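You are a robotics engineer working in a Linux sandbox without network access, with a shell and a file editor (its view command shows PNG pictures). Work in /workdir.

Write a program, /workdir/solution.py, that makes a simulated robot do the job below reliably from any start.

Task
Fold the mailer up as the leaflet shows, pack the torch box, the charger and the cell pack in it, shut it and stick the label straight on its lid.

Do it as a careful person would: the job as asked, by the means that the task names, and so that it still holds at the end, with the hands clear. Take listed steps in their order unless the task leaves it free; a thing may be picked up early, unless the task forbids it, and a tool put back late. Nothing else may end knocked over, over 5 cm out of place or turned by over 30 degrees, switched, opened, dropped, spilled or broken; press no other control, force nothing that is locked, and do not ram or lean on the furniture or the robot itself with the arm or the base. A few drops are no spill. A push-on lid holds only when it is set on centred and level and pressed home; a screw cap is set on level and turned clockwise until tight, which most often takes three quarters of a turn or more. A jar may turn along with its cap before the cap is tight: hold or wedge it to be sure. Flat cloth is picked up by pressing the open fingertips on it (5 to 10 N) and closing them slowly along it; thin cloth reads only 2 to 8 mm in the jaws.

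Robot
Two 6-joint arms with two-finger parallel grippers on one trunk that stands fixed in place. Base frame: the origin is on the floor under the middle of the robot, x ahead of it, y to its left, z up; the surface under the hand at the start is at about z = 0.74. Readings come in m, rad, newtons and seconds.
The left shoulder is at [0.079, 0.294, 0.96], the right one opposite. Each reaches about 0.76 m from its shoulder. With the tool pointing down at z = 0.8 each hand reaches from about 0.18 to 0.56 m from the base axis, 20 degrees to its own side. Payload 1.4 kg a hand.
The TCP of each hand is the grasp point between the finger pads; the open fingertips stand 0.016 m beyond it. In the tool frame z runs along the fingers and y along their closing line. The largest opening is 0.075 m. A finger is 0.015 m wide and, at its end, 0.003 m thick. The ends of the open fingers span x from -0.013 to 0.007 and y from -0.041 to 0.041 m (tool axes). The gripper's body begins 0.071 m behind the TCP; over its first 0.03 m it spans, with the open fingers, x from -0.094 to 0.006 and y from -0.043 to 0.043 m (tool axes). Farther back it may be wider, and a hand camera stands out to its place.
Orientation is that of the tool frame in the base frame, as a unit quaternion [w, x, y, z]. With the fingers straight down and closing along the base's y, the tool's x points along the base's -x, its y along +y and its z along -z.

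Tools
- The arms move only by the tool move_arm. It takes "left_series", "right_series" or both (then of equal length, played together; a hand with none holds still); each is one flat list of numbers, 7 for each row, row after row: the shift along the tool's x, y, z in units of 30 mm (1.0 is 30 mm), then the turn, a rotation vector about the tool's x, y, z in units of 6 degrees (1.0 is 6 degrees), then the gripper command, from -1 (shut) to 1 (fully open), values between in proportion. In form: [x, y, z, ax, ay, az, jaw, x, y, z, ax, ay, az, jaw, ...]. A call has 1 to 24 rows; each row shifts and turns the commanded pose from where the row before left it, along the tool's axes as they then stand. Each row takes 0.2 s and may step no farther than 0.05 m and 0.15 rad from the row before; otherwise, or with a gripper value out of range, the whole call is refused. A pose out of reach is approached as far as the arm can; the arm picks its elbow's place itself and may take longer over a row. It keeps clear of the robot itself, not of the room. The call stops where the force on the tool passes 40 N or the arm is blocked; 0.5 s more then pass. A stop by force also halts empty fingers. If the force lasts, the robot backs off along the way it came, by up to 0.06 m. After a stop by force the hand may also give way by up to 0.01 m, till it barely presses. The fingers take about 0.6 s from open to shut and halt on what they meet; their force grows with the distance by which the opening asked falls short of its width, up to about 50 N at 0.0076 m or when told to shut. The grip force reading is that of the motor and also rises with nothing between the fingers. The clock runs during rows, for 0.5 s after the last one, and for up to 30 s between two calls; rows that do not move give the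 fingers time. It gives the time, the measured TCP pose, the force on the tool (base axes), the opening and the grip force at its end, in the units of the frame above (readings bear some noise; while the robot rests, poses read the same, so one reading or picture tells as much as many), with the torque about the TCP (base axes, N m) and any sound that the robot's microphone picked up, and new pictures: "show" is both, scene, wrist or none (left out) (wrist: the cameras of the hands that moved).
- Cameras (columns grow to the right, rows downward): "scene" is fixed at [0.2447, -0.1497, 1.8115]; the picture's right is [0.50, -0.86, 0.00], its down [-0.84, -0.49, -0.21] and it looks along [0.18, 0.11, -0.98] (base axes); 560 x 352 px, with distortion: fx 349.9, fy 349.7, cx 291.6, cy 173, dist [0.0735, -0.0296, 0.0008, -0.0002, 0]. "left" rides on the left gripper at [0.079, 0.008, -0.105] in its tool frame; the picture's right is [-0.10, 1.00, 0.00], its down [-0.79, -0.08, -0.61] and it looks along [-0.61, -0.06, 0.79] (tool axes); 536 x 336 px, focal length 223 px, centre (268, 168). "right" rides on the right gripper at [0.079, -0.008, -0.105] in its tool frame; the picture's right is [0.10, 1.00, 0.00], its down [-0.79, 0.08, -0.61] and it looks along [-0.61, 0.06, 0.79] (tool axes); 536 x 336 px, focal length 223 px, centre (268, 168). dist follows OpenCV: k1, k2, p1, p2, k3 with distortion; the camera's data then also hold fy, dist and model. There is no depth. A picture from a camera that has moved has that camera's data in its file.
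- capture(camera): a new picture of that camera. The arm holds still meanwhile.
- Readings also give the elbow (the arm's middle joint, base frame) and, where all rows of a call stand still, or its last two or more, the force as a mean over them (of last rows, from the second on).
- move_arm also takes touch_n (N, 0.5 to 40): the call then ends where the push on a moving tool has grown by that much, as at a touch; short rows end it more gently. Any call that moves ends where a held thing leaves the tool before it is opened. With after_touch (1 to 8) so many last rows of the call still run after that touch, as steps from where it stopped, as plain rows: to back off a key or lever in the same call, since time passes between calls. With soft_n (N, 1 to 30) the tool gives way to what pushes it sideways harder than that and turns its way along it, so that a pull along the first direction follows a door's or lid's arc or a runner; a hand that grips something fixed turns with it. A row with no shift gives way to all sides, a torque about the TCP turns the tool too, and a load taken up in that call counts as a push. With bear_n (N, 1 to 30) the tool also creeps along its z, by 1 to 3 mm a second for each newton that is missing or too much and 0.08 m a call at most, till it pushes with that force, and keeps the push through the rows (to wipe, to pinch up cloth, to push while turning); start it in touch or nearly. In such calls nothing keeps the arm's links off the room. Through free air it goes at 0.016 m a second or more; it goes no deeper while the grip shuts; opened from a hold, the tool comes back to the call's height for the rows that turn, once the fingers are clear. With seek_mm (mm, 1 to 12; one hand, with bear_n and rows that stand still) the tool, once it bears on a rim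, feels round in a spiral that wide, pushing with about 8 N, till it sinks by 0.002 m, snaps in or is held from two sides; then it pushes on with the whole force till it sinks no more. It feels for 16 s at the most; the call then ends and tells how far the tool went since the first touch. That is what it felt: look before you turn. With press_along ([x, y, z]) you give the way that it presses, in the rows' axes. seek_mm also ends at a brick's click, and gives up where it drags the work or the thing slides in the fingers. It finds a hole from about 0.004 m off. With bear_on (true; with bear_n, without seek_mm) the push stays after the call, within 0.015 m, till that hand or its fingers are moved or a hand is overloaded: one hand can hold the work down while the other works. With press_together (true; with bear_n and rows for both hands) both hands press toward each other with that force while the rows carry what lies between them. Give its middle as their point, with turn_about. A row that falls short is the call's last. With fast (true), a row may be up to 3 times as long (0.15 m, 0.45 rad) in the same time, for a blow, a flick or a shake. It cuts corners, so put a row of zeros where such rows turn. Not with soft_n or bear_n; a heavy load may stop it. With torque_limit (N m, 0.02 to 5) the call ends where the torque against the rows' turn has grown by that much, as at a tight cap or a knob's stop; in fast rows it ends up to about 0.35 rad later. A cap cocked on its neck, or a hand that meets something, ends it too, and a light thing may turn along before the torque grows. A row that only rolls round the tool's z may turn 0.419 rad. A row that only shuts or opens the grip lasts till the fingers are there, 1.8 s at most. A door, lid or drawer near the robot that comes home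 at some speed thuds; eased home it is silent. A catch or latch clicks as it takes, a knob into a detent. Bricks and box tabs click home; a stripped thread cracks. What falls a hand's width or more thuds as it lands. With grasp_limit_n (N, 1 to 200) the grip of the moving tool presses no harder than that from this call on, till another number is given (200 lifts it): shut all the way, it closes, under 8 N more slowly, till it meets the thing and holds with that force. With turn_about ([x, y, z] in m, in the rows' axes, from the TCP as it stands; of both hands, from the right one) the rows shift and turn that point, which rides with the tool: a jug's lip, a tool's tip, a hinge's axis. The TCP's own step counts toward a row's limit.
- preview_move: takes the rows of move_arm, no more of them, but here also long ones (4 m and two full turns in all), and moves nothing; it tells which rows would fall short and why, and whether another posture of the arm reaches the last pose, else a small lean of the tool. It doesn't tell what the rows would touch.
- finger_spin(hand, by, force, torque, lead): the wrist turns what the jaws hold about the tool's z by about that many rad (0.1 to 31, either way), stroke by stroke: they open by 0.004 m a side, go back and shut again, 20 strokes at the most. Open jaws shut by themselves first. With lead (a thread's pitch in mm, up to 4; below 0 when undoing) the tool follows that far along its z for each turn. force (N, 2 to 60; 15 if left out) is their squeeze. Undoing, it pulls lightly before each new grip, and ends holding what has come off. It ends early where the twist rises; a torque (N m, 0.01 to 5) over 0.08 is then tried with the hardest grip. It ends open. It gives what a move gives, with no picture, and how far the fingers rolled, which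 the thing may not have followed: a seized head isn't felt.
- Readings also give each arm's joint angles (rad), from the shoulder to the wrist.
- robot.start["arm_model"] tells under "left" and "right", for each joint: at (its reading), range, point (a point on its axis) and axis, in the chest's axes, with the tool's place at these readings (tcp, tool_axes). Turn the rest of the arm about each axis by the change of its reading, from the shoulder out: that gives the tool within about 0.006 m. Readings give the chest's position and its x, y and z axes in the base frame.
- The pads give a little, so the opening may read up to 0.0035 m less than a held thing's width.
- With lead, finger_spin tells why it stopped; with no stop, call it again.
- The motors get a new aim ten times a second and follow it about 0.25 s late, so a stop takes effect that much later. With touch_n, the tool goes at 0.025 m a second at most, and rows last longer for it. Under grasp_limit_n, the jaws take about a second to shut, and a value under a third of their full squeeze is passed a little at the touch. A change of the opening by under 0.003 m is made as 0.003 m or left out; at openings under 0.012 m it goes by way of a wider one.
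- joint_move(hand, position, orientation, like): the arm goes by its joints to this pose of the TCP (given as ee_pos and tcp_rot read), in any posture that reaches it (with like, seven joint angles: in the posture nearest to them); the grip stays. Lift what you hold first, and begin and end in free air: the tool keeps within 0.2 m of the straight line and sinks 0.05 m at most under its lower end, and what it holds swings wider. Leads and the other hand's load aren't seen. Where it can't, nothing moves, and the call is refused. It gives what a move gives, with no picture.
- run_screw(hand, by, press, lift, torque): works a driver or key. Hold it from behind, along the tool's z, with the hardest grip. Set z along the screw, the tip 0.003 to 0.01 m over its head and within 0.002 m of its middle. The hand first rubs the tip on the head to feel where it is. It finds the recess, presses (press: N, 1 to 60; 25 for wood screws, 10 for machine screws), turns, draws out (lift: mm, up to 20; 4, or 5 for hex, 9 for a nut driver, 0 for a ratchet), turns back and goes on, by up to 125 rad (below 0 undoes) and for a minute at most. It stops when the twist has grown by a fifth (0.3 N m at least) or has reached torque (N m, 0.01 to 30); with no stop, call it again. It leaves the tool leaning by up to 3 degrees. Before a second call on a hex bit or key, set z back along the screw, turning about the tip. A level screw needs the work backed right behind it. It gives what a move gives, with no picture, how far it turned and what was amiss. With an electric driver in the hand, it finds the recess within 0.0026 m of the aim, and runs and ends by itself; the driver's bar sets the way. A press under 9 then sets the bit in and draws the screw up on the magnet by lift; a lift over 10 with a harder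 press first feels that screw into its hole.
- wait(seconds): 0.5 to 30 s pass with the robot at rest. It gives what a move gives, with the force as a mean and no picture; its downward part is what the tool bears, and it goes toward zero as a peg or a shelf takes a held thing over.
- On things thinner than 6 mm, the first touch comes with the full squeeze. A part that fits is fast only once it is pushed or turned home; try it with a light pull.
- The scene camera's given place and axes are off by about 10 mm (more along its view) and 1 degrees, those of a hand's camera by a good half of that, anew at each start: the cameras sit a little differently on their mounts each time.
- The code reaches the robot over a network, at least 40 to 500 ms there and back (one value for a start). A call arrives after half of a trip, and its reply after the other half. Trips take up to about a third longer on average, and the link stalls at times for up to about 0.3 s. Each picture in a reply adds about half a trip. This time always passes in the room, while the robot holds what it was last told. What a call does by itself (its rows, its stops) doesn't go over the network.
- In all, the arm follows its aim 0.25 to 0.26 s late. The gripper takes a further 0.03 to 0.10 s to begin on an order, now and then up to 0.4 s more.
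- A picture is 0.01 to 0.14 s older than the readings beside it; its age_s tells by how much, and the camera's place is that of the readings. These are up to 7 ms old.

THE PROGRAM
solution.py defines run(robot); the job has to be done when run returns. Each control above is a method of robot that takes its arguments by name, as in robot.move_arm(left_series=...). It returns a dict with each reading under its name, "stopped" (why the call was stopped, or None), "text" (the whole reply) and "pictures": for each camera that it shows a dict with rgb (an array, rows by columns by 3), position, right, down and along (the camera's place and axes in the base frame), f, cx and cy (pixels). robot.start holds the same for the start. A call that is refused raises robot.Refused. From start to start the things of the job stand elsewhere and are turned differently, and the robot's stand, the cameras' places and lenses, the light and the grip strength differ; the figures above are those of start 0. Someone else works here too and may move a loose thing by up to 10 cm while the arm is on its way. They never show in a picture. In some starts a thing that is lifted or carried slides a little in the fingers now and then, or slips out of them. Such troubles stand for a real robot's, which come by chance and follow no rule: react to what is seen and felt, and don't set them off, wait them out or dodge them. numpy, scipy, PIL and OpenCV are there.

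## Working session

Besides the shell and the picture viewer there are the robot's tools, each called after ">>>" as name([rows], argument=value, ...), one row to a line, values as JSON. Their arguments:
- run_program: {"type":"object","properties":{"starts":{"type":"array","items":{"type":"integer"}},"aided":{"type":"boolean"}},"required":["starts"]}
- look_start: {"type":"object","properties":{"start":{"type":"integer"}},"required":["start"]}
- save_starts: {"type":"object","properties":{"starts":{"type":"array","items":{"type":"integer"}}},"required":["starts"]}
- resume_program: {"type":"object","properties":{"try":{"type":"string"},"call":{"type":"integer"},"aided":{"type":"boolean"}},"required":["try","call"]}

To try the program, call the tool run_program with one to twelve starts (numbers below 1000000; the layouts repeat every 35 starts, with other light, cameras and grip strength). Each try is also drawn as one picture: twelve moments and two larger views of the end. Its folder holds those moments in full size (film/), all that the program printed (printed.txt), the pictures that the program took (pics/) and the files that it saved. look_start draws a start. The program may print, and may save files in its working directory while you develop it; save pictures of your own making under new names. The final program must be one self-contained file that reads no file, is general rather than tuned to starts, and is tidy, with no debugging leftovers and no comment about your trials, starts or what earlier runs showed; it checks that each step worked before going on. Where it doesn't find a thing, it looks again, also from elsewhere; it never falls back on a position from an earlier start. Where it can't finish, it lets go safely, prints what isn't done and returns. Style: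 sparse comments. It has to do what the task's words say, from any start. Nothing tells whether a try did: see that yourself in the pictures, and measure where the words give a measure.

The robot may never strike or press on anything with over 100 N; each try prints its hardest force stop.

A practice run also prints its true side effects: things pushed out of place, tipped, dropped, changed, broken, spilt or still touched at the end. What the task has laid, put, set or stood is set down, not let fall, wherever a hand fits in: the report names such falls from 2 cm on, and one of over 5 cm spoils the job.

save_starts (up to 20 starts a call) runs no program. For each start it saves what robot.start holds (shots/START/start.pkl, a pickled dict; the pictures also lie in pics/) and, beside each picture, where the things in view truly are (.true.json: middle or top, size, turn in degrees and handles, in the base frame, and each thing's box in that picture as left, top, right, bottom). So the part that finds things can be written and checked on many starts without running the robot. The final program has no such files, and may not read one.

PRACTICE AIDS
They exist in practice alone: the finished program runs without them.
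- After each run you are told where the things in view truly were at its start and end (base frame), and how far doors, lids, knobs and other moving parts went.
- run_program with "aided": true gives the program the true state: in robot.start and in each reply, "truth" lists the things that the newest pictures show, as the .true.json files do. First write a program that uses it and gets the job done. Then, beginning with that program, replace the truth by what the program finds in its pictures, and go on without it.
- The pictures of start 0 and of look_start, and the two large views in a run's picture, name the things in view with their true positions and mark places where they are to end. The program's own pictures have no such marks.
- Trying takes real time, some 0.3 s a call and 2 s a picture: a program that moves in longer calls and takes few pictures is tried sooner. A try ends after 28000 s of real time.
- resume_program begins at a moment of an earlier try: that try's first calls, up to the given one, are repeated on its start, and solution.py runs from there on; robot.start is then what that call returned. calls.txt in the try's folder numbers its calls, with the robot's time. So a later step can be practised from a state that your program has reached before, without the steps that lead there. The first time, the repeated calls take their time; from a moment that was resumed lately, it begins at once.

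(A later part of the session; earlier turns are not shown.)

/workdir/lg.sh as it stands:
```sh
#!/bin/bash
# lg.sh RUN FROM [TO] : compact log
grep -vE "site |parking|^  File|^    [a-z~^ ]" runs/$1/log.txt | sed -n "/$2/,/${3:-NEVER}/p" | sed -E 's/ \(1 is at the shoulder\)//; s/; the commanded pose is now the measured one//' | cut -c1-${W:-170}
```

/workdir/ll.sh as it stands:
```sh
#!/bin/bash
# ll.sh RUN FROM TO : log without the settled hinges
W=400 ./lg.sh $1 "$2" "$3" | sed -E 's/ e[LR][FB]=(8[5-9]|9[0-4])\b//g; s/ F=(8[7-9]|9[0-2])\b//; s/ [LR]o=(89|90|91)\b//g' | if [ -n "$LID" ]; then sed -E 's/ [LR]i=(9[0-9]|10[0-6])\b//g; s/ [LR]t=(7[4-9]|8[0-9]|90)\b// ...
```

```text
truly, at the start (base frame, m): mailer middle [0.38, 0.109, 0.741], turned -73.0 degrees; torch box middle [0.342, 0.415, 0.753], turned -30.0 degrees; mailer inside top [0.384, 0.111, 0.743], turned -73.0 degrees; charger middle [0.345, 0.532, 0.751], turned 94.0 degrees; cell pack middle [0.269, -0.132, 0.752], turned -117.0 degrees; label middle [0.538, -0.218, 0.815], turned -92.0 degrees; mailer left inner wall middle [0.321, 0.299, 0.741], turned to 0.0 degrees (shut 90.0, open 0.0); mailer left wall top middle [0.331, 0.267, 0.741], turned to 0.0 degrees (shut 90.0, open 0.0); mailer right front ear middle [0.329, -0.035, 0.741], turned to -0.0 degrees (shut 90.0, open 0.0); mailer front wall middle [0.292, 0.082, 0.741], turned to 0.0 degrees (shut 90.0, open 0.0); mailer left outer wall middle [0.341, 0.233, 0.741], turned to 0.0 degrees (shut 90.0, open 0.0); mailer left back ear middle [0.431, 0.254, 0.741], turned to 0.0 degrees (shut 90.0, open 0.0); mailer right outer wall middle [0.419, -0.015, 0.741], turned to 0.0 degrees (shut 90.0, open 0.0); mailer left front ear middle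 [0.256, 0.199, 0.741], turned to -0.0 degrees (shut 90.0, open 0.0); mailer right wall top middle [0.43, -0.048, 0.741], turned to 0.0 degrees (shut 90.0, open 0.0); mailer left lid wing middle [0.524, 0.27, 0.741], turned to 0.0 degrees (shut 90.0, open 0.0)
truly, at the end (base frame, m): label middle [0.413, 0.037, 0.804], turned -91.0 degrees; mailer left wall top middle [0.413, 0.137, 0.805], turned to 88.3 degrees (shut 90.0, open 0.0); mailer left outer wall middle [0.413, 0.141, 0.773], turned to 89.6 degrees (shut 90.0, open 0.0); mailer left inner wall middle [0.413, 0.133, 0.774], turned to 91.0 degrees (shut 90.0, open 0.0); mailer left lid wing middle [0.413, 0.127, 0.779], turned to 94.2 degrees (shut 90.0, open 0.0); label feeder middle [0.574, -0.219, 0.777], turned -92.0 degrees; mailer right wall top middle [0.411, -0.053, 0.805], turned to 88.3 degrees (shut 90.0, open 0.0); mailer right outer wall middle [0.411, -0.056, 0.773], turned to 89.6 degrees (shut 90.0, open 0.0); mailer lid middle [0.412, 0.042, 0.802], turned to 91.1 degrees (shut 90.0, open 0.0); mailer front wall middle [0.35, 0.043, 0.773], turned to 89.3 degrees (shut 90.0, open 0.0); mailer right inner wall middle [0.411, -0.049, 0.774], turned to 91.1 degrees (shut 90.0, open 0.0); mailer right lid wing middle [0.412, -0.043, 0.779], turned to 94.9 degrees (shut 90.0, open 0.0); black plug middle [0.436, 0.667, 0.746], turned -90.0 degrees; black lead middle [0.324, 0.695, 0.743]; mailer back wall middle [0.473, 0.042, 0.773], turned to 91.1 degrees (shut 90.0, open 0.0); black plug middle [0.436, 0.723, 0.746], turned -90.0 degrees
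truly, parts that move: mailer left inner wall turns from 90 (shut) to 0 (open) degrees: 0 at the start, 0 to 110.3 on the way, 91 at the end; mailer left wall top turns from 90 (shut) to 0 (open) degrees: 0 at the start, 0 to 90.1 on the way, 88.3 at the end; mailer right front ear turns from 90 (shut) to 0 (open) degrees: -0 at the start, -0 to 172 on the way, 89.5 at the end; mailer front wall turns from 90 (shut) to 0 (open) degrees: 0 at the start, 0 to 124.8 on the way, 89.3 at the end; mailer left outer wall turns from 90 (shut) to 0 (open) degrees: 0 at the start, 0 to 90.4 on the way, 89.6 at the end; mailer left back ear turns from 90 (shut) to 0 (open) degrees: 0 at the start, -1.7 to 172 on the way, 89.6 at the end; mailer right outer wall turns from 90 (shut) to 0 (open) degrees: 0 at the start, 0 to 90.4 on the way, 89.6 at the end; mailer left front ear turns from 90 (shut) to 0 (open) degrees: -0 at the start, -0 to 171.1 on the way, 89.6 at the end

start 6: the program ran to its end; ended at 1252 s after 681 calls; force stops 0; side effects: none; picture: runs/112_start6/film.png
truly, at the start (base frame, m): mailer middle [0.436, -0.074, 0.741], turned 82.0 degrees; torch box middle [0.387, 0.301, 0.753], turned -88.0 degrees; mailer inside top [0.432, -0.074, 0.743], turned 82.0 degrees; charger middle [0.542, 0.238, 0.751], turned -8.0 degrees; cell pack middle [0.426, -0.411, 0.752], turned -3.0 degrees; label middle [0.532, -0.384, 0.815], turned -57.0 degrees; black lead middle [0.374, 0.495, 0.743]; mailer left lid wing middle [0.238, -0.159, 0.741], turned to 0.0 degrees (shut 90.0, open 0.0); mailer left back ear middle [0.329, -0.183, 0.741], turned to 0.0 degrees (shut 90.0, open 0.0); black plug middle [0.486, 0.467, 0.746], turned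 -90.0 degrees; mailer lid middle [0.253, -0.05, 0.741], turned to -0.0 degrees (shut 90.0, open 0.0); mailer back wall middle [0.344, -0.062, 0.741], turned to -0.0 degrees (shut 90.0, open 0.0); mailer left outer wall middle [0.419, -0.203, 0.741], turned to 0.0 degrees (shut 90.0, open 0.0); mailer left wall top middle [0.414, -0.238, 0.741], turned to 0.0 degrees (shut 90.0, open 0.0); black plug middle [0.486, 0.523, 0.746], turned -90.0 degrees; mailer left inner wall middle [0.409, -0.272, 0.741], turned to 0.0 degrees (shut 90.0, open 0.0)
truly, at the end (base frame, m): mailer middle [0.346, -0.031, 0.741], turned -82.0 degrees; label middle [0.344, -0.047, 0.804], turned -67.0 degrees; black lead middle [0.374, 0.495, 0.743]; mailer right wall top middle [0.359, -0.125, 0.805], turned to 87.8 degrees (shut 90.0, open 0.0); mailer right outer wall middle [0.359, -0.128, 0.773], turned to 89.6 degrees (shut 90.0, open 0.0); black plug middle [0.486, 0.467, 0.746], turned -90.0 degrees; mailer right lid wing middle [0.358, -0.115, 0.779], turned to 94.1 degrees (shut 90.0, open 0.0); label feeder middle [0.562, -0.365, 0.777], turned -58.0 degrees; black plug middle [0.486, 0.523, 0.746], turned -90.0 degrees; mailer left wall top middle [0.333, 0.064, 0.805], turned to 88.0 degrees (shut 90.0, open 0.0); mailer left outer wall middle [0.333, 0.067, 0.773], turned to 89.6 degrees (shut 90.0, open 0.0); mailer left inner wall middle [0.334, 0.06, 0.774], turned to 91.3 degrees (shut 90.0, open 0.0); mailer left lid wing middle [0.335, 0.054, 0.779], turned to 94.4 degrees (shut 90.0, open 0.0); green plug middle [0.486, 0.582, 0.746], turned -90.0 degrees; mailer lid middle [0.346, -0.03, 0.802], turned to 91.3 degrees (shut 90.0, open 0.0); mailer front wall middle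 [0.285, -0.039, 0.773], turned to 89.4 degrees (shut 90.0, open 0.0)
truly, parts that move: mailer left lid wing turns from 90 (shut) to 0 (open) degrees: 0 at the start, -3.3 to 172 on the way, 94.4 at the end; mailer left back ear turns from 90 (shut) to 0 (open) degrees: 0 at the start, -1 to 172 on the way, 89.6 at the end; mailer lid turns from 90 (shut) to 0 (open) degrees: -0 at the start, -20.3 to 91.5 on the way, 91.3 at the end; mailer back wall turns from 90 (shut) to 0 (open) degrees: -0 at the start, -0 to 135.2 on the way, 90.9 at the end; mailer left outer wall turns from 90 (shut) to 0 (open) degrees: 0 at the start, 0 to 90.4 on the way, 89.6 at the end; mailer left wall top turns from 90 (shut) to 0 (open) degrees: 0 at the start, -0.1 to 88.2 on the way, 88 at the end; mailer left inner wall turns from 90 (shut) to 0 (open) degrees: 0 at the start, 0 to 110.3 on the way, 91.3 at the end; mailer left front ear turns from 90 (shut) to 0 (open) degrees: -0 at the start, -0 to 170.1 on the way, 89.6 at the end
Stopped: the label sticks askew. Not done: stick the label straight on

start 7: the program ran to its end; ended at 1116 s after 519 calls; force stops 0; side effects: none; picture: runs/112_start7/film.png
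truly, at the start (base frame, m): mailer middle [0.445, 0.086, 0.741], turned -103.0 degrees; torch box middle [0.595, 0.38, 0.753], turned -136.0 degrees; mailer inside top [0.449, 0.085, 0.743], turned -103.0 degrees; charger middle [0.378, 0.364, 0.751], turned -20.0 degrees; cell pack middle [0.411, -0.438, 0.752], turned 168.0 degrees; label middle [0.649, -0.372, 0.815], turned -94.0 degrees; mailer front wall middle [0.354, 0.107, 0.741], turned to 0.0 degrees (shut 90.0, open 0.0); mailer left front ear middle [0.384, 0.226, 0.741], turned to -0.0 degrees (shut 90.0, open 0.0); mailer right front ear middle [0.327, -0.012, 0.741], turned to -0.0 degrees (shut 90.0, open 0.0); mailer left outer wall middle [0.475, 0.212, 0.741], turned to 0.0 degrees (shut 90.0, open 0.0); mailer right outer wall middle [0.415, -0.041, 0.741], turned to 0.0 degrees (shut 90.0, open 0.0); mailer left wall top middle [0.483, 0.246, 0.741], turned to 0.0 degrees (shut 90.0, open 0.0); mailer right wall top middle [0.407, -0.075, 0.741], turned to 0.0 degrees (shut 90.0, open 0.0); mailer left inner wall middle [0.491, 0.28, 0.741], turned to 0.0 degrees (shut 90.0, open 0.0); mailer back wall middle [0.535, 0.064, 0.741], turned to -0.0 degrees (shut 90.0, open 0.0); mailer right inner wall middle [0.399, -0.108, 0.741], turned to 0.0 degrees (shut 90.0, open 0.0)
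truly, at the end (base frame, m): label middle [0.419, 0.039, 0.805], turned -88.0 degrees; mailer left wall top middle [0.408, 0.149, 0.805], turned to 87.1 degrees (shut 90.0, open 0.0); black lead middle [0.424, 0.545, 0.743]; mailer left outer wall middle [0.408, 0.153, 0.773], turned to 89.6 degrees (shut 90.0, open 0.0); mailer left lid wing middle [0.409, 0.139, 0.779], turned to 94.8 degrees (shut 90.0, open 0.0); black plug middle [0.536, 0.517, 0.746], turned -90.0 degrees; mailer right wall top middle [0.415, -0.041, 0.805], turned to 88.2 degrees (shut 90.0, open 0.0); mailer right outer wall middle [0.415, -0.044, 0.773], turned to 89.6 degrees (shut 90.0, open 0.0); mailer lid middle [0.412, 0.054, 0.802], turned to 91.1 degrees (shut 90.0, open 0.0); mailer front wall middle [0.35, 0.052, 0.773], turned to 89.2 degrees (shut 90.0, open 0.0); mailer right inner wall middle [0.415, -0.037, 0.774], turned to 91.2 degrees (shut 90.0, open 0.0); mailer right lid wing middle [0.415, -0.031, 0.779], turned to 95.1 degrees (shut 90.0, open 0.0); black plug middle [0.536, 0.573, 0.746], turned -90.0 degrees; label feeder middle [0.685, -0.375, 0.777], turned -94.0 degrees; green plug middle [0.536, 0.632, 0.746], turned -90.0 degrees
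truly, parts that move: mailer front wall turns from 90 (shut) to 0 (open) degrees: 0 at the start, 0 to 123.3 on the way, 89.2 at the end; mailer left front ear turns from 90 (shut) to 0 (open) degrees: -0 at the start, -0 to 171.8 on the way, 89.6 at the end; mailer right front ear turns from 90 (shut) to 0 (open) degrees: -0 at the start, -0 to 172 on the way, 89.5 at the end; mailer left outer wall turns from 90 (shut) to 0 (open) degrees: 0 at the start, 0 to 90.4 on the way, 89.6 at the end; mailer right outer wall turns from 90 (shut) to 0 (open) degrees: 0 at the start, 0 to 90.4 on the way, 89.6 at the end; mailer left wall top turns from 90 (shut) to 0 (open) degrees: 0 at the start, 0 to 88.2 on the way, 87.1 at the end; mailer right wall top turns from 90 (shut) to 0 (open) degrees: 0 at the start, 0 to 99.2 on the way, 88.2 at the end; mailer left inner wall turns from 90 (shut) to 0 (open) degrees: 0 at the start, 0 to 112.7 on the way, 92.2 at the end

start 12: the program ran to its end; ended at 972 s after 563 calls; force stops 0; side effects: none; picture: runs/112_start12/film.png
truly, at the start (base frame, m): mailer middle [0.386, -0.015, 0.741], turned -125.0 degrees; torch box middle [0.362, 0.207, 0.753], turned 105.0 degrees; mailer inside top [0.39, -0.017, 0.743], turned -125.0 degrees; charger middle [0.484, 0.337, 0.751], turned 22.0 degrees; cell pack middle [0.343, -0.346, 0.752], turned -154.0 degrees; label middle [0.567, -0.434, 0.815], turned -69.0 degrees; mailer right back ear middle [0.392, -0.167, 0.741], turned to 0.0 degrees (shut 90.0, open 0.0); mailer right wall top middle [0.292, -0.15, 0.741], turned to 0.0 degrees (shut 90.0, open 0.0); mailer left front ear middle [0.381, 0.138, 0.741], turned to -0.0 degrees (shut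 90.0, open 0.0); mailer right inner wall middle [0.273, -0.178, 0.741], turned to 0.0 degrees (shut 90.0, open 0.0); mailer right outer wall middle [0.312, -0.121, 0.741], turned to 0.0 degrees (shut 90.0, open 0.0); mailer front wall middle [0.31, 0.038, 0.741], turned to 0.0 degrees (shut 90.0, open 0.0); mailer right lid wing middle [0.476, -0.211, 0.741], turned to 0.0 degrees (shut 90.0, open 0.0); mailer left outer wall middle [0.46, 0.092, 0.741], turned to 0.0 degrees (shut 90.0, open 0.0); mailer right front ear middle [0.241, -0.063, 0.741], turned to -0.0 degrees (shut 90.0, open 0.0); mailer left wall top middle [0.48, 0.121, 0.741], turned to 0.0 degrees (shut 90.0, open 0.0)
truly, at the end (base frame, m): mailer middle [0.414, 0.012, 0.741], turned -92.0 degrees; label middle [0.415, 0.011, 0.804], turned -90.0 degrees; black lead middle [0.374, 0.495, 0.743]; black plug middle [0.486, 0.467, 0.746], turned -90.0 degrees; mailer left wall top middle [0.417, 0.107, 0.805], turned to 78.9 degrees (shut 90.0, open 0.0); mailer left outer wall middle [0.418, 0.11, 0.773], turned to 89.7 degrees (shut 90.0, open 0.0); mailer left inner wall middle [0.417, 0.103, 0.775], turned to 100.3 degrees (shut 90.0, open 0.0); black plug middle [0.486, 0.523, 0.746], turned -90.0 degrees; mailer right wall top middle [0.411, -0.084, 0.805], turned to 88.2 degrees (shut 90.0, open 0.0); green plug middle [0.486, 0.582, 0.746], turned -90.0 degrees; label feeder middle [0.6, -0.421, 0.777], turned -69.0 degrees; mailer right outer wall middle [0.411, -0.087, 0.773], turned to 89.6 degrees (shut 90.0, open 0.0); mailer right inner wall middle [0.411, -0.08, 0.774], turned to 91.2 degrees (shut 90.0, open 0.0); mailer right lid wing middle [0.412, -0.074, 0.779], turned to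 94.6 degrees (shut 90.0, open 0.0); mailer lid middle [0.415, 0.012, 0.802], turned to 91.2 degrees (shut 90.0, open 0.0); mailer front wall middle [0.353, 0.014, 0.773], turned to 89.3 degrees (shut 90.0, open 0.0)
truly, parts that move: mailer right back ear turns from 90 (shut) to 0 (open) degrees: 0 at the start, -1.2 to 172 on the way, 89.6 at the end; mailer right wall top turns from 90 (shut) to 0 (open) degrees: 0 at the start, 0 to 98.9 on the way, 88.2 at the end; mailer left front ear turns from 90 (shut) to 0 (open) degrees: -0 at the start, -0 to 169.7 on the way, 89.6 at the end; mailer right inner wall turns from 90 (shut) to 0 (open) degrees: 0 at the start, 0 to 108.3 on the way, 91.2 at the end; mailer right outer wall turns from 90 (shut) to 0 (open) degrees: 0 at the start, 0 to 90.4 on the way, 89.6 at the end; mailer front wall turns from 90 (shut) to 0 (open) degrees: 0 at the start, 0 to 123.9 on the way, 89.3 at the end; mailer right lid wing turns from 90 (shut) to 0 (open) degrees: 0 at the start, 0 to 172 on the way, 94.6 at the end; mailer left outer wall turns from 90 (shut) to 0 (open) degrees: 0 at the start, 0 to 90.7 on the way, 89.7 at the end

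start 18: the program ran to its end; ended at 1022 s after 509 calls; force stops 0; side effects: none; picture: runs/112_start18/film.png
truly, at the start (base frame, m): mailer middle [0.443, 0.072, 0.741], turned -90.0 degrees; torch box middle [0.426, 0.403, 0.753], turned 162.0 degrees; mailer inside top [0.447, 0.072, 0.743], turned -90.0 degrees; charger middle [0.6, 0.338, 0.751], turned -118.0 degrees; cell pack middle [0.365, -0.263, 0.752], turned 63.0 degrees; label middle [0.65, -0.271, 0.815], turned -91.0 degrees; mailer right front ear middle [0.35, -0.05, 0.741], turned to -0.0 degrees (shut 90.0, open 0.0); mailer right wall top middle [0.441, -0.093, 0.741], turned to 0.0 degrees (shut 90.0, open 0.0); mailer right outer wall middle [0.442, -0.058, 0.741], turned to 0.0 degrees (shut 90.0, open 0.0); mailer front wall middle [0.35, 0.072, 0.741], turned to 0.0 degrees (shut 90.0, open 0.0); mailer right inner wall middle [0.441, -0.127, 0.741], turned to 0.0 degrees (shut 90.0, open 0.0); black lead middle [0.424, 0.595, 0.743]; mailer right back ear middle [0.533, -0.051, 0.741], turned to 0.0 degrees (shut 90.0, open 0.0); mailer left front ear middle [0.352, 0.195, 0.741], turned to -0.0 degrees (shut 90.0, open 0.0); mailer left inner wall middle [0.444, 0.271, 0.741], turned to 0.0 degrees (shut 90.0, open 0.0); mailer back wall middle [0.536, 0.071, 0.741], turned to -0.0 degrees (shut 90.0, open 0.0)
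truly, at the end (base frame, m): mailer middle [0.458, 0.021, 0.741], turned -111.0 degrees; torch box middle [0.434, 0.437, 0.753], turned 110.0 degrees; mailer inside top [0.461, 0.02, 0.743], turned -111.0 degrees; charger middle [0.549, 0.482, 0.751], turned -69.0 degrees; cell pack middle [0.365, -0.263, 0.752], turned 63.0 degrees; label middle [0.65, -0.271, 0.815], turned -91.0 degrees; mailer right inner wall middle [0.388, -0.165, 0.742], turned to -0.0 degrees (shut 90.0, open 0.0); mailer left front ear middle [0.445, 0.131, 0.78], turned to 82.8 degrees (shut 90.0, open 0.0); mailer right wall top middle [0.4, -0.133, 0.742], turned to 0.0 degrees (shut 90.0, open 0.0); mailer left wall top middle [0.506, 0.15, 0.795], turned to 31.5 degrees (shut 90.0, open 0.0); mailer left inner wall middle [0.496, 0.124, 0.81], turned to 73.1 degrees (shut 90.0, open 0.0); black lead middle [0.424, 0.595, 0.743]; mailer right lid wing middle [0.539, -0.127, 0.846], turned to -0.0 degrees (shut 90.0, open 0.0); mailer right outer wall middle [0.412, -0.1, 0.742], turned to 0.3 degrees (shut 90.0, open 0.0); mailer left outer wall middle [0.499, 0.132, 0.767], turned to 52.2 degrees (shut 90.0, open 0.0); mailer right front ear middle [0.373, -0.058, 0.78], turned to 70.2 degrees (shut 90.0, open 0.0)
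truly, parts that move: mailer right front ear turns from 90 (shut) to 0 (open) degrees: -0 at the start, -0 to 172 on the way, 70.2 at the end; mailer right wall top turns from 90 (shut) to 0 (open) degrees: 0 at the start, 0 to 0 on the way, 0 at the end; mailer right outer wall turns from 90 (shut) to 0 (open) degrees: 0 at the start, 0 to 8.2 on the way, 0.3 at the end; mailer front wall turns from 90 (shut) to 0 (open) degrees: 0 at the start, 0 to 125.1 on the way, 64.5 at the end; mailer right inner wall turns from 90 (shut) to 0 (open) degrees: 0 at the start, 0 to 0 on the way, -0 at the end; mailer right back ear turns from 90 (shut) to 0 (open) degrees: 0 at the start, -2.1 to 172 on the way, 71.5 at the end; mailer left front ear turns from 90 (shut) to 0 (open) degrees: -0 at the start, -0 to 171.2 on the way, 82.8 at the end; mailer left inner wall turns from 90 (shut) to 0 (open) degrees: 0 at the start, 0 to 124.5 on the way, 73.1 at the end
Stopped: could not lock a side wall. Not done: fold up the mailer; pack the three items; shut the lid; stick the label straight on

start 19: the program ran to its end; ended at 1362 s after 626 calls; force stops 0; side effects: none; picture: runs/112_start19/film.png
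truly, at the start (base frame, m): mailer middle [0.356, 0.036, 0.741], turned -102.0 degrees; torch box middle [0.516, 0.382, 0.753], turned -170.0 degrees; mailer inside top [0.36, 0.035, 0.743], turned -102.0 degrees; charger middle [0.561, 0.253, 0.751], turned -41.0 degrees; cell pack middle [0.366, -0.346, 0.752], turned 161.0 degrees; label middle [0.6, -0.276, 0.815], turned -64.0 degrees; mailer right wall top middle [0.321, -0.125, 0.741], turned to 0.0 degrees (shut 90.0, open 0.0); mailer right inner wall middle [0.314, -0.159, 0.741], turned to 0.0 degrees (shut 90.0, open 0.0); mailer right outer wall middle [0.329, -0.091, 0.741], turned to 0.0 degrees (shut 90.0, open 0.0); black lead middle [0.374, 0.595, 0.743]; mailer right front ear middle [0.241, -0.064, 0.741], turned to -0.0 degrees (shut 90.0, open 0.0); mailer right back ear middle [0.42, -0.103, 0.741], turned to 0.0 degrees (shut 90.0, open 0.0); black plug middle [0.486, 0.567, 0.746], turned -90.0 degrees; black plug middle [0.486, 0.623, 0.746], turned -90.0 degrees; mailer front wall middle [0.265, 0.056, 0.741], turned to 0.0 degrees (shut 90.0, open 0.0); mailer back wall middle [0.447, 0.017, 0.741], turned to -0.0 degrees (shut 90.0, open 0.0)
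truly, at the end (base frame, m): label middle [0.417, 0.023, 0.804], turned -86.0 degrees; mailer left wall top middle [0.418, 0.123, 0.805], turned to 88.4 degrees (shut 90.0, open 0.0); mailer left outer wall middle [0.418, 0.127, 0.773], turned to 89.6 degrees (shut 90.0, open 0.0); mailer left inner wall middle [0.418, 0.12, 0.774], turned to 91.0 degrees (shut 90.0, open 0.0); mailer left lid wing middle [0.418, 0.113, 0.779], turned to 94.8 degrees (shut 90.0, open 0.0); black lead middle [0.374, 0.595, 0.743]; mailer right wall top middle [0.412, -0.067, 0.805], turned to 88.3 degrees (shut 90.0, open 0.0); black plug middle [0.486, 0.567, 0.746], turned -90.0 degrees; label feeder middle [0.632, -0.26, 0.777], turned -64.0 degrees; mailer right outer wall middle [0.412, -0.07, 0.773], turned to 89.6 degrees (shut 90.0, open 0.0); mailer right inner wall middle [0.413, -0.063, 0.774], turned to 91.0 degrees (shut 90.0, open 0.0); mailer right lid wing middle [0.413, -0.056, 0.779], turned to 95.8 degrees (shut 90.0, open 0.0); mailer front wall middle [0.354, 0.03, 0.773], turned to 89.3 degrees (shut 90.0, open 0.0); mailer lid middle [0.416, 0.028, 0.802], turned to 91.2 degrees (shut 90.0, open 0.0); black plug middle [0.486, 0.623, 0.746], turned -90.0 degrees; mailer back wall middle [0.476, 0.026, 0.773], turned to 91.1 degrees (shut 90.0, open 0.0)
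truly, parts that move: mailer right wall top turns from 90 (shut) to 0 (open) degrees: 0 at the start, 0 to 99.3 on the way, 88.3 at the end; mailer right inner wall turns from 90 (shut) to 0 (open) degrees: 0 at the start, 0 to 108 on the way, 91 at the end; mailer right outer wall turns from 90 (shut) to 0 (open) degrees: 0 at the start, 0 to 90.4 on the way, 89.6 at the end; mailer right front ear turns from 90 (shut) to 0 (open) degrees: -0 at the start, -0 to 171.5 on the way, 89.5 at the end; mailer right back ear turns from 90 (shut) to 0 (open) degrees: 0 at the start, -2.1 to 172 on the way, 89.6 at the end; mailer front wall turns from 90 (shut) to 0 (open) degrees: 0 at the start, 0 to 124.2 on the way, 89.3 at the end; mailer back wall turns from 90 (shut) to 0 (open) degrees: -0 at the start, -0.1 to 135.5 on the way, 91.1 at the end; mailer left inner wall turns from 90 (shut) to 0 (open) degrees: 0 at the start, 0 to 107.7 on the way, 91 at the end

start 27: the program ran to its end; ended at 998 s after 553 calls; force stops 0; side effects: none; picture: runs/112_start27/film.png
truly, at the start (base frame, m): mailer middle [0.466, 0.104, 0.741], turned -80.0 degrees; torch box middle [0.672, 0.36, 0.753], turned -74.0 degrees; mailer inside top [0.47, 0.105, 0.743], turned -80.0 degrees; charger middle [0.38, 0.397, 0.751], turned -151.0 degrees; cell pack middle [0.49, -0.269, 0.752], turned 3.0 degrees; label middle [0.632, -0.164, 0.815], turned -73.0 degrees; mailer left front ear middle [0.354, 0.209, 0.741], turned to -0.0 degrees (shut 90.0, open 0.0); mailer left outer wall middle [0.443, 0.232, 0.741], turned to 0.0 degrees (shut 90.0, open 0.0); mailer left wall top middle [0.437, 0.267, 0.741], turned to 0.0 degrees (shut 90.0, open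 0.0); mailer front wall middle [0.375, 0.088, 0.741], turned to 0.0 degrees (shut 90.0, open 0.0); mailer left inner wall middle [0.431, 0.3, 0.741], turned to 0.0 degrees (shut 90.0, open 0.0); mailer left back ear middle [0.535, 0.241, 0.741], turned to 0.0 degrees (shut 90.0, open 0.0); mailer back wall middle [0.558, 0.12, 0.741], turned to -0.0 degrees (shut 90.0, open 0.0); mailer right front ear middle [0.397, -0.032, 0.741], turned to -0.0 degrees (shut 90.0, open 0.0); mailer right outer wall middle [0.489, -0.024, 0.741], turned to 0.0 degrees (shut 90.0, open 0.0); mailer left lid wing middle [0.629, 0.245, 0.741], turned to 0.0 degrees (shut 90.0, open 0.0)
truly, at the end (base frame, m): label middle [0.416, -0.021, 0.804], turned -98.0 degrees; mailer left wall top middle [0.424, 0.08, 0.805], turned to 87.6 degrees (shut 90.0, open 0.0); mailer right wall top middle [0.396, -0.108, 0.805], turned to 88.4 degrees (shut 90.0, open 0.0); mailer left outer wall middle [0.424, 0.083, 0.773], turned to 89.6 degrees (shut 90.0, open 0.0); mailer left inner wall middle [0.423, 0.076, 0.774], turned to 91.7 degrees (shut 90.0, open 0.0); mailer right outer wall middle [0.396, -0.112, 0.773], turned to 89.6 degrees (shut 90.0, open 0.0); mailer left lid wing middle [0.422, 0.071, 0.779], turned to 93.6 degrees (shut 90.0, open 0.0); mailer right lid wing middle [0.398, -0.099, 0.779], turned to 93.2 degrees (shut 90.0, open 0.0); black lead middle [0.424, 0.645, 0.743]; mailer front wall middle [0.349, -0.005, 0.773], turned to 89.2 degrees (shut 90.0, open 0.0); mailer tuck flap middle [0.352, -0.006, 0.772], turned to 88.6 degrees (shut 90.0, open 0.0); mailer lid middle [0.41, -0.014, 0.802], turned to 91.0 degrees (shut 90.0, open 0.0); black plug middle [0.536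, 0.617, 0.746], turned -90.0 degrees; mailer back wall middle [0.47, -0.023, 0.773], turned to 91.2 degrees (shut 90.0, open 0.0); black plug middle [0.536, 0.673, 0.746], turned -90.0 degrees
truly, parts that move: mailer left front ear turns from 90 (shut) to 0 (open) degrees: -0 at the start, -0 to 171.7 on the way, 89.5 at the end; mailer left outer wall turns from 90 (shut) to 0 (open) degrees: 0 at the start, 0 to 90.4 on the way, 89.6 at the end; mailer left wall top turns from 90 (shut) to 0 (open) degrees: 0 at the start, 0 to 97.2 on the way, 87.6 at the end; mailer front wall turns from 90 (shut) to 0 (open) degrees: 0 at the start, 0 to 124.5 on the way, 89.2 at the end; mailer left inner wall turns from 90 (shut) to 0 (open) degrees: 0 at the start, 0 to 110 on the way, 91.7 at the end; mailer left back ear turns from 90 (shut) to 0 (open) degrees: 0 at the start, -1.1 to 169.2 on the way, 89.6 at the end; mailer back wall turns from 90 (shut) to 0 (open) degrees: -0 at the start, -0 to 135.2 on the way, 91.2 at the end; mailer right front ear turns from 90 (shut) to 0 (open) degrees: -0 at the start, -0 to 172 on the way, 89.5 at the end

start 29: the program ran to its end; ended at 1485 s after 681 calls; force stops 0; side effects: none; picture: runs/112_start29/film.png
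truly, at the start (base frame, m): mailer middle [0.45, 0.014, 0.741], turned -1.0 degrees; torch box middle [0.375, 0.447, 0.753], turned -31.0 degrees; mailer inside top [0.45, 0.018, 0.743], turned -1.0 degrees; charger middle [0.524, 0.383, 0.751], turned -166.0 degrees; cell pack middle [0.271, -0.166, 0.752], turned -99.0 degrees; label middle [0.436, -0.25, 0.815], turned -90.0 degrees; mailer left front ear middle [0.326, -0.076, 0.741], turned to -0.0 degrees (shut 90.0, open 0.0); mailer left wall top middle [0.285, 0.017, 0.741], turned to 0.0 degrees (shut 90.0, open 0.0); mailer left inner wall middle [0.251, 0.017, 0.741], turned to 0.0 degrees (shut 90.0, open 0.0); mailer left outer wall middle [0.32, 0.016, 0.741], turned to 0.0 degrees (shut 90.0, open 0.0); mailer left lid wing middle [0.343, 0.201, 0.741], turned to 0.0 degrees (shut 90.0, open 0.0); mailer front wall middle [0.449, -0.079, 0.741], turned to 0.0 degrees (shut 90.0, open 0.0); mailer left back ear middle [0.329, 0.108, 0.741], turned to 0.0 degrees (shut 90.0, open 0.0); mailer lid middle [0.453, 0.198, 0.741], turned to -0.0 degrees (shut 90.0, open 0.0); mailer tuck flap middle [0.454, 0.286, 0.741], turned to -0.0 degrees (shut 90.0, open 0.0); mailer back wall middle [0.451, 0.107, 0.741], turned to -0.0 degrees (shut 90.0, open 0.0)
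truly, at the end (base frame, m): label middle [0.417, 0.027, 0.804], turned -91.0 degrees; label feeder middle [0.471, -0.25, 0.777], turned -90.0 degrees; mailer left wall top middle [0.412, 0.133, 0.805], turned to 86.8 degrees (shut 90.0, open 0.0); mailer left outer wall middle [0.412, 0.136, 0.773], turned to 89.6 degrees (shut 90.0, open 0.0); mailer left lid wing middle [0.412, 0.122, 0.779], turned to 95.3 degrees (shut 90.0, open 0.0); mailer right wall top middle [0.416, -0.058, 0.805], turned to 89.0 degrees (shut 90.0, open 0.0); black plug middle [0.436, 0.617, 0.746], turned -90.0 degrees; black lead middle [0.324, 0.645, 0.743]; mailer right outer wall middle [0.416, -0.061, 0.773], turned to 89.6 degrees (shut 90.0, open 0.0); mailer right inner wall middle [0.416, -0.054, 0.774], turned to 90.4 degrees (shut 90.0, open 0.0); mailer lid middle [0.414, 0.037, 0.802], turned to 91.1 degrees (shut 90.0, open 0.0); mailer right lid wing middle [0.416, -0.047, 0.779], turned to 95.7 degrees (shut 90.0, open 0.0); mailer front wall middle [0.352, 0.036, 0.773], turned to 89.2 degrees (shut 90.0, open 0.0); mailer tuck flap middle [0.355, 0.036, 0.772], turned to 88.5 degrees (shut 90.0, open 0.0); black plug middle [0.436, 0.673, 0.746], turned -90.0 degrees; mailer back wall middle [0.475, 0.039, 0.773], turned to 91.2 degrees (shut 90.0, open 0.0)
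truly, parts that move: mailer left front ear turns from 90 (shut) to 0 (open) degrees: -0 at the start, -0 to 172 on the way, 89.5 at the end; mailer left wall top turns from 90 (shut) to 0 (open) degrees: 0 at the start, 0 to 88 on the way, 86.8 at the end; mailer left inner wall turns from 90 (shut) to 0 (open) degrees: 0 at the start, 0 to 122.1 on the way, 92.5 at the end; mailer left outer wall turns from 90 (shut) to 0 (open) degrees: 0 at the start, 0 to 92.3 on the way, 89.6 at the end; mailer left lid wing turns from 90 (shut) to 0 (open) degrees: 0 at the start, -2.2 to 172 on the way, 95.3 at the end; mailer front wall turns from 90 (shut) to 0 (open) degrees: 0 at the start, 0 to 123 on the way, 89.2 at the end; mailer left back ear turns from 90 (shut) to 0 (open) degrees: 0 at the start, -2.2 to 172 on the way, 89.6 at the end; mailer lid turns from 90 (shut) to 0 (open) degrees: -0 at the start, -22.4 to 91.1 on the way, 91.1 at the end

start 32: the program ran to its end; ended at 633 s after 412 calls; force stops 0; side effects: none; picture: runs/112_start32/film.png
truly, at the start (base frame, m): mailer middle [0.53, 0.175, 0.741], turned 121.0 degrees; torch box middle [0.393, 0.468, 0.753], turned -72.0 degrees; mailer inside top [0.526, 0.173, 0.743], turned 121.0 degrees; charger middle [0.498, 0.554, 0.751], turned 100.0 degrees; cell pack middle [0.414, -0.22, 0.752], turned -4.0 degrees; label middle [0.556, -0.176, 0.815], turned -56.0 degrees; mailer right back ear middle [0.389, 0.234, 0.741], turned to 0.0 degrees (shut 90.0, open 0.0); mailer right lid wing middle [0.314, 0.176, 0.741], turned to 0.0 degrees (shut 90.0, open 0.0); mailer right inner wall middle [0.429, 0.347, 0.741], turned to 0.0 degrees (shut 90.0, open 0.0);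 mailer right wall top middle [0.446, 0.317, 0.741], turned to 0.0 degrees (shut 90.0, open 0.0); mailer right outer wall middle [0.464, 0.287, 0.741], turned to 0.0 degrees (shut 90.0, open 0.0); mailer back wall middle [0.449, 0.128, 0.741], turned to -0.0 degrees (shut 90.0, open 0.0); mailer lid middle [0.371, 0.081, 0.741], turned to -0.0 degrees (shut 90.0, open 0.0); mailer right front ear middle [0.546, 0.327, 0.741], turned to -0.0 degrees (shut 90.0, open 0.0); mailer tuck flap middle [0.295, 0.037, 0.741], turned to -0.0 degrees (shut 90.0, open 0.0); mailer front wall middle [0.61, 0.222, 0.741], turned to 0.0 degrees (shut 90.0, open 0.0)
truly, at the end (base frame, m): mailer middle [0.39, 0.071, 0.776], turned -99.0 degrees; torch box middle [0.445, 0.468, 0.753], turned -102.0 degrees; mailer inside top [0.395, 0.07, 0.775], turned -99.0 degrees; charger middle [0.498, 0.554, 0.751], turned 100.0 degrees; cell pack middle [0.379, -0.273, 0.752], turned -85.0 degrees; label middle [0.556, -0.176, 0.815], turned -56.0 degrees; mailer left front ear middle [0.334, 0.203, 0.828], turned to 0.0 degrees (shut 90.0, open 0.0); mailer left inner wall middle [0.421, 0.268, 0.777], turned to -0.0 degrees (shut 90.0, open 0.0); mailer left wall top middle [0.416, 0.234, 0.776], turned to 1.1 degrees (shut 90.0, open 0.0); mailer left outer wall middle [0.41, 0.199, 0.776], turned to 0.0 degrees (shut 90.0, open 0.0); mailer right inner wall middle [0.36, -0.126, 0.776], turned to 0.0 degrees (shut 90.0, open 0.0); mailer front wall middle [0.315, 0.083, 0.828], turned to 1.2 degrees (shut 90.0, open 0.0); mailer right wall top middle [0.365, -0.092, 0.776], turned to -0.0 degrees (shut 90.0, open 0.0); mailer left back ear middle [0.486, 0.18, 0.757], turned to 7.4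 degrees (shut 90.0, open 0.0); mailer right front ear middle [0.297, -0.038, 0.828], turned to 0.7 degrees (shut 90.0, open 0.0); mailer right outer wall middle [0.371, -0.058, 0.776], turned to 0.1 degrees (shut 90.0, open 0.0)
truly, parts that move: mailer right back ear turns from 90 (shut) to 0 (open) degrees: 0 at the start, -1.2 to 0 on the way, -1.2 at the end; mailer right lid wing turns from 90 (shut) to 0 (open) degrees: 0 at the start, 0 to 0.9 on the way, 0.9 at the end; mailer right inner wall turns from 90 (shut) to 0 (open) degrees: 0 at the start, 0 to 0 on the way, 0 at the end; mailer right wall top turns from 90 (shut) to 0 (open) degrees: 0 at the start, 0 to 0 on the way, -0 at the end; mailer right outer wall turns from 90 (shut) to 0 (open) degrees: 0 at the start, 0 to 0.1 on the way, 0.1 at the end; mailer back wall turns from 90 (shut) to 0 (open) degrees: -0 at the start, -0 to 136.5 on the way, 55.6 at the end; mailer lid turns from 90 (shut) to 0 (open) degrees: -0 at the start, -0 to 3.5 on the way, 0.4 at the end; mailer right front ear turns from 90 (shut) to 0 (open) degrees: -0 at the start, -0 to 0.7 on the way, 0.7 at the end
Stopped: could not fold up the front wall. Not done: fold up the mailer; pack the three items; shut the lid; stick the label straight on
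```

```bash
cd /workdir
for s in 1 3 4 5 6 7 12 18 19 27 29 32; do echo "$s: $(grep '^==' runs/112_start$s/log.txt | sed -E 's/ real=[0-9]+ cpu=[0-9]+//; s/== //; s/ #[0-9]+ t=/:/' | tr '\n' ' ') slid=$(grep -c ' slid ' runs/112_start$s/log.txt)"; done; echo; LID=1 C=150 ./ll.sh 112_start1 "== right" "== packed" | grep -E "pick|SLIP|put|hover|!|at " | sed -E 's/\|.*//' | head; grep -h -E "SLIPPED|held thing|left the" runs/11[12]_start*/log.txt | sed -E 's/\|.*//' | cut -c1-150
```

```text
1: survey:23 parked:114 back:228 front:281 ears:386 upright:422 left:480 right:546 packed:680 tuck:832 shut:932 label:1064  slid=1
3: survey:19 parked:110 back:206 front:251 ears:333 upright:364 left:432 right:493 packed:652 tuck:783 shut:866 label:973  slid=1
4: survey:25 parked:160 back:494 front:545 ears:652 upright:688 left:745 right:815 packed:961 tuck:1114 shut:1216 label:1337  slid=7
5: survey:22 parked:100 back:225 front:280 ears:378 upright:415 left:470 right:540 packed:681 tuck:831 shut:928 label:1051  slid=1
6: survey:20 parked:132 back:422 front:474 ears:574 upright:608 left:669 right:736 packed:876 tuck:1022 shut:1119 label:1251  slid=7
7: survey:23 parked:74 back:200 front:256 ears:362 upright:394 left:506 right:576 packed:730 tuck:888 shut:991 label:1114  slid=1
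12: survey:19 parked:82 back:214 front:260 ears:340 upright:370 left:465 right:517 packed:632 tuck:765 shut:850 label:972  slid=3
18: survey:141 parked:210 back:328 front:381 ears:462 upright:492  slid=2
19: survey:157 parked:242 back:402 front:458 ears:566 upright:599 left:661 right:733 packed:894 tuck:1054 shut:1159 label:1353  slid=2
27: survey:131 parked:176 back:276 front:322 ears:402 upright:431 left:489 right:545 packed:667 tuck:801 shut:889 label:998  slid=1
29: survey:180 parked:300 back:528 front:585 ears:709 upright:748 left:862 right:934 packed:1097 tuck:1258 shut:1359 label:1483  slid=4
32: survey:137 parked:206 back:540  slid=9

#280 hover torch box (304 349 141) off 3 1 1 
#284 pick torch box [1.14 -2.77 7.33] 0.0394 
   ! #286 stopped in row 13 (left hand): the held thing left the tool
#286 SLIPPED torch box l (-43 -1 180) z16 tip -36 2 93 F 1 2 0 w18.3 
#297 hover charger (547 436 105) off 4 4 1 
#301 pick charger [1.61 2.12 5.85] 0.031 
#313 put l tip -6 6 13 F 0 -0 2 w31.0 
#318 at (-6 8 180) z14 
#325 hover cell pack (340 -249 100) off 1 -3 0 
#329 pick cell pack [1.29 2.45 6.9] 0.0359 
   ! #507 stopped in row 6 (right hand): the held thing left the tool; the commanded pose is now the measured one
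   ! #252 stopped in row 2 (left hand): the held thing left the tool; the commanded pose is now the measured one
   ! #252 stopped in row 2 (left hand): the held thing left the tool; the commanded pose is now the measured one
   ! #223 stopped in row 2 (left hand): the held thing left the tool; the commanded pose is now the measured one
   ! #286 stopped in row 13 (left hand): the held thing left the tool; the commanded pose is now the measured one
#286 SLIPPED torch box l (-43 -1 180) z16 tip -36 2 93 F 1 2 0 w18.3 
   ! #251 stopped in row 2 (left hand): the held thing left the tool; the commanded pose is now the measured one
   ! #254 stopped in row 1 (left hand): the held thing left the tool; the commanded pose is now the measured one
   ! #489 stopped in row 3 (left hand): the held thing left the tool; the commanded pose is now the measured one
   ! #301 stopped in row 2 (left hand): the held thing left the tool; the commanded pose is now the measured one
   ! #338 stopped in row 1 (right hand): the held thing left the tool; the commanded pose is now the measured one
   ! #564 stopped in row 4 (right hand): the held thing left the tool; the commanded pose is now the measured one
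   ! #567 stopped in row 10 (right hand): the held thing left the tool; the commanded pose is now the measured one
   ! #262 stopped in row 1 (left hand): the held thing left the tool; the commanded pose is now the measured one
   ! #369 stopped in row 3 (left hand): the held thing left the tool; the commanded pose is now the measured one
   ! #373 stopped in row 1 (left hand): the held thing left the tool; the commanded pose is now the measured one
   ! #233 stopped in row 3 (left hand): the held thing left the tool; the commanded pose is now the measured one
   ! #22 stopped in row 12 (right hand): the held thing left the tool; the commanded pose is now the measured one
#22 SLIPPED cell pack r (-235 339 -145) z12 tip -263 350 69 F -1 -1 -2 w22.1 
   ! #406 stopped in row 2 (left hand): the held thing left the tool; the commanded pose is now the measured one
```

```bash
cd /workdir && C=135 ./ll.sh 112_start32 "== back" | head -14; echo; LID=1 C=170 ./ll.sh 112_start6 "== tuck" | grep -E "look|seat|seen|label|pressed|!" | sed -E 's/ feeder \[.*\]//; s/ (w[LR]|lid|tuck)=[0-9]+//g; s/tilt [0-9]+ z \[[^]]*\]//' | tail -22
```

```text
== back #358 t=540 real=1268 cpu=60
   look #367 q0.86 lead 26/3 dM 2 0 1.1
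#367 over | B=56 eLB=7 wL=13 floor=34 (380 73 -99)
   ! #369 stopped in row 23 (right hand): the arm was blocked (arm near the robot's body)
   ! #370 right hand : row 2 (row 2: the arm would meet the robot's body; short by 0.006 m and 0.0 rad)
   ! #371 right hand : row 1 (row 1: the arm would meet the robot's body; short by 0.012 m and 0.0 rad)
   ! #372 right hand : row 1 (row 1: the arm would meet the robot's body; short by 0.005 m and 0.0 rad)
   ! #373 right hand : row 1 (row 1: the arm would meet the robot's body; short by 0.005 m and 0.0 rad)
   ! #374 right hand : row 1 (row 1: the arm would meet the robot's body; short by 0.023 m and 0.0 rad)
   ! #375 right hand : row 1 (row 1: the arm would meet the robot's body; short by 0.023 m and 0.0 rad)
   ! #376 right hand : row 1 (row 1: the arm would meet the robot's body; short by 0.023 m and 0.0 rad)
#377 grip r tip 94 -121 130 F 1 -0 0 w0.0 | B=56 floor=34 (380 73 -99)
   look #381 q0.87 lead 99/3 dM 0 1 1.0
   ! #383 right hand : row 6 (row 6: the arm would meet the robot's body; short by 0.011 m and 0.0 rad)

   ! #637 right hand : row 4 (row 4: joint 6 at its end; short by 0.004 m and 0.122 rad)
   ! #638 right hand : row 1 (row 1: joint 6 at its end; short by 0.002 m and 0.052 rad)
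   ! #639 right hand : row 1 (row 1: joint 6 at its end; short by 0.002 m and 0.052 rad)
#639 gripped 0.0002 label in tool [25.5 -22.5 43.2] on box (375 142 25)  | = (346 -31 -82)
#640 peel 0.014 0.009555 [0.5 -1 0.1] label in tool [24.1 -18.4 46.5] on box (367 150 25)  | = (346 -31 -82)
#641 peel 0.02 0.01654 [0.9 -0.3 -1] label in tool [22.7 -15.9 48.8] on box (364 158 25)  | = (346 -31 -82)
   ! #642 right hand : row 12 (row 12: joint 6 at its end; short by 0.006 m and 0.017 rad)
   look #651 q0.91 dM -2 -1 -0.3 wL-4
#655 seen 0.6149 (-3 -6 -1) label in tool [19.4 11.9 50.2] on box (-1 -8 -5)  | = (346 -31 -82)
   ! #657 right hand : row 8 (row 8: the arm would meet the robot's body; short by 0.003 m and 0.0 rad)
   ! #658 right hand : row 1 (row 1: the arm would meet the robot's body; short by 0.004 m and 0.0 rad)
   ! #659 right hand : row 1 (row 1: the arm would meet the robot's body; short by 0.004 m and 0.0 rad)
#659 label in tool [18.9 -4.51 53.8] on box (2 4 -0)  | (346 -31 -82)
   ! #664 right hand : row 1 (row 1: the arm would meet the robot's body; short by 0.004 m and 0.0 rad)
   ! #665 right hand : row 1 (row 1: the arm would meet the robot's body; short by 0.005 m and 0.0 rad)
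   ! #666 right hand : row 4 (row 4: the arm would meet the robot's body; short by 0.005 m and 0.0 rad)
#669 label in tool [-40.8 309 147] on box (16 -3 15)  | = (346 -31 -82)
   look #681 q0.81 dM -2 -1 -0.3 wL-4 wR-4
#681 seen 0.8818 (12 -2 16) label in tool [-38.7 309 148] on box (16 -4 15)  | (346 -31 -82)
#681 label | = (346 -31 -82)
== label #681 t=1251 real=3514 cpu=117
<run_path>.Stuck: the label sticks askew
```

```bash
cd /workdir && wc -l lib.py card.py see.py world.py eyes.py hands.py sites.py job.py job2.py devh.py && cat b.sh final.py && ls runs | tail -15
```

```text
   296 lib.py
    69 card.py
   303 see.py
    98 world.py
   259 eyes.py
   207 hands.py
   188 sites.py
   455 job.py
   411 job2.py
   134 devh.py
  2420 total
#!/bin/bash
# b.sh main.py : builds the dev solution, with cached calibrations
python - <<'P'
import glob,pickle,base64,zlib
C={}
for f in sorted(glob.glob('runs/*/calib.pkl')):
    try: k,v=pickle.load(open(f,'rb')); C[k]=v
    except Exception: pass
open('calibs.py','w').write('\nCALIBS = pickle.loads(zlib.decompress(base64.b64decode(%r)))\n'%base64.b64encode(zlib.compress(pickle.dumps(C))))
P
./mk.sh lib.py card.py see.py world.py eyes.py hands.py sites.py job.py job2.py devh.py calibs.py "$@"
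# builds the self-contained program: python final.py [out]
import sys,ast,re
out=[]
for f in 'lib card see world eyes hands sites job job2'.split():
    for l in open(f+'.py').read().splitlines():
        if l.endswith('#d'): continue
        if l.endswith('#D'): l=l[4:-2].rstrip()
        out.append(l)
s=re.sub(r'\n{4,}','\n\n\n','\n'.join(out))+'\n'
ast.parse(s); open(sys.argv[1] if len(sys.argv)>1 else 'solution.py','w').write(s); print(len(out),'lines')
111_start4
111_start5
111_start9
112_start1
112_start12
112_start18
112_start19
112_start27
112_start29
112_start3
112_start32
112_start4
112_start5
112_start6
112_start7
```

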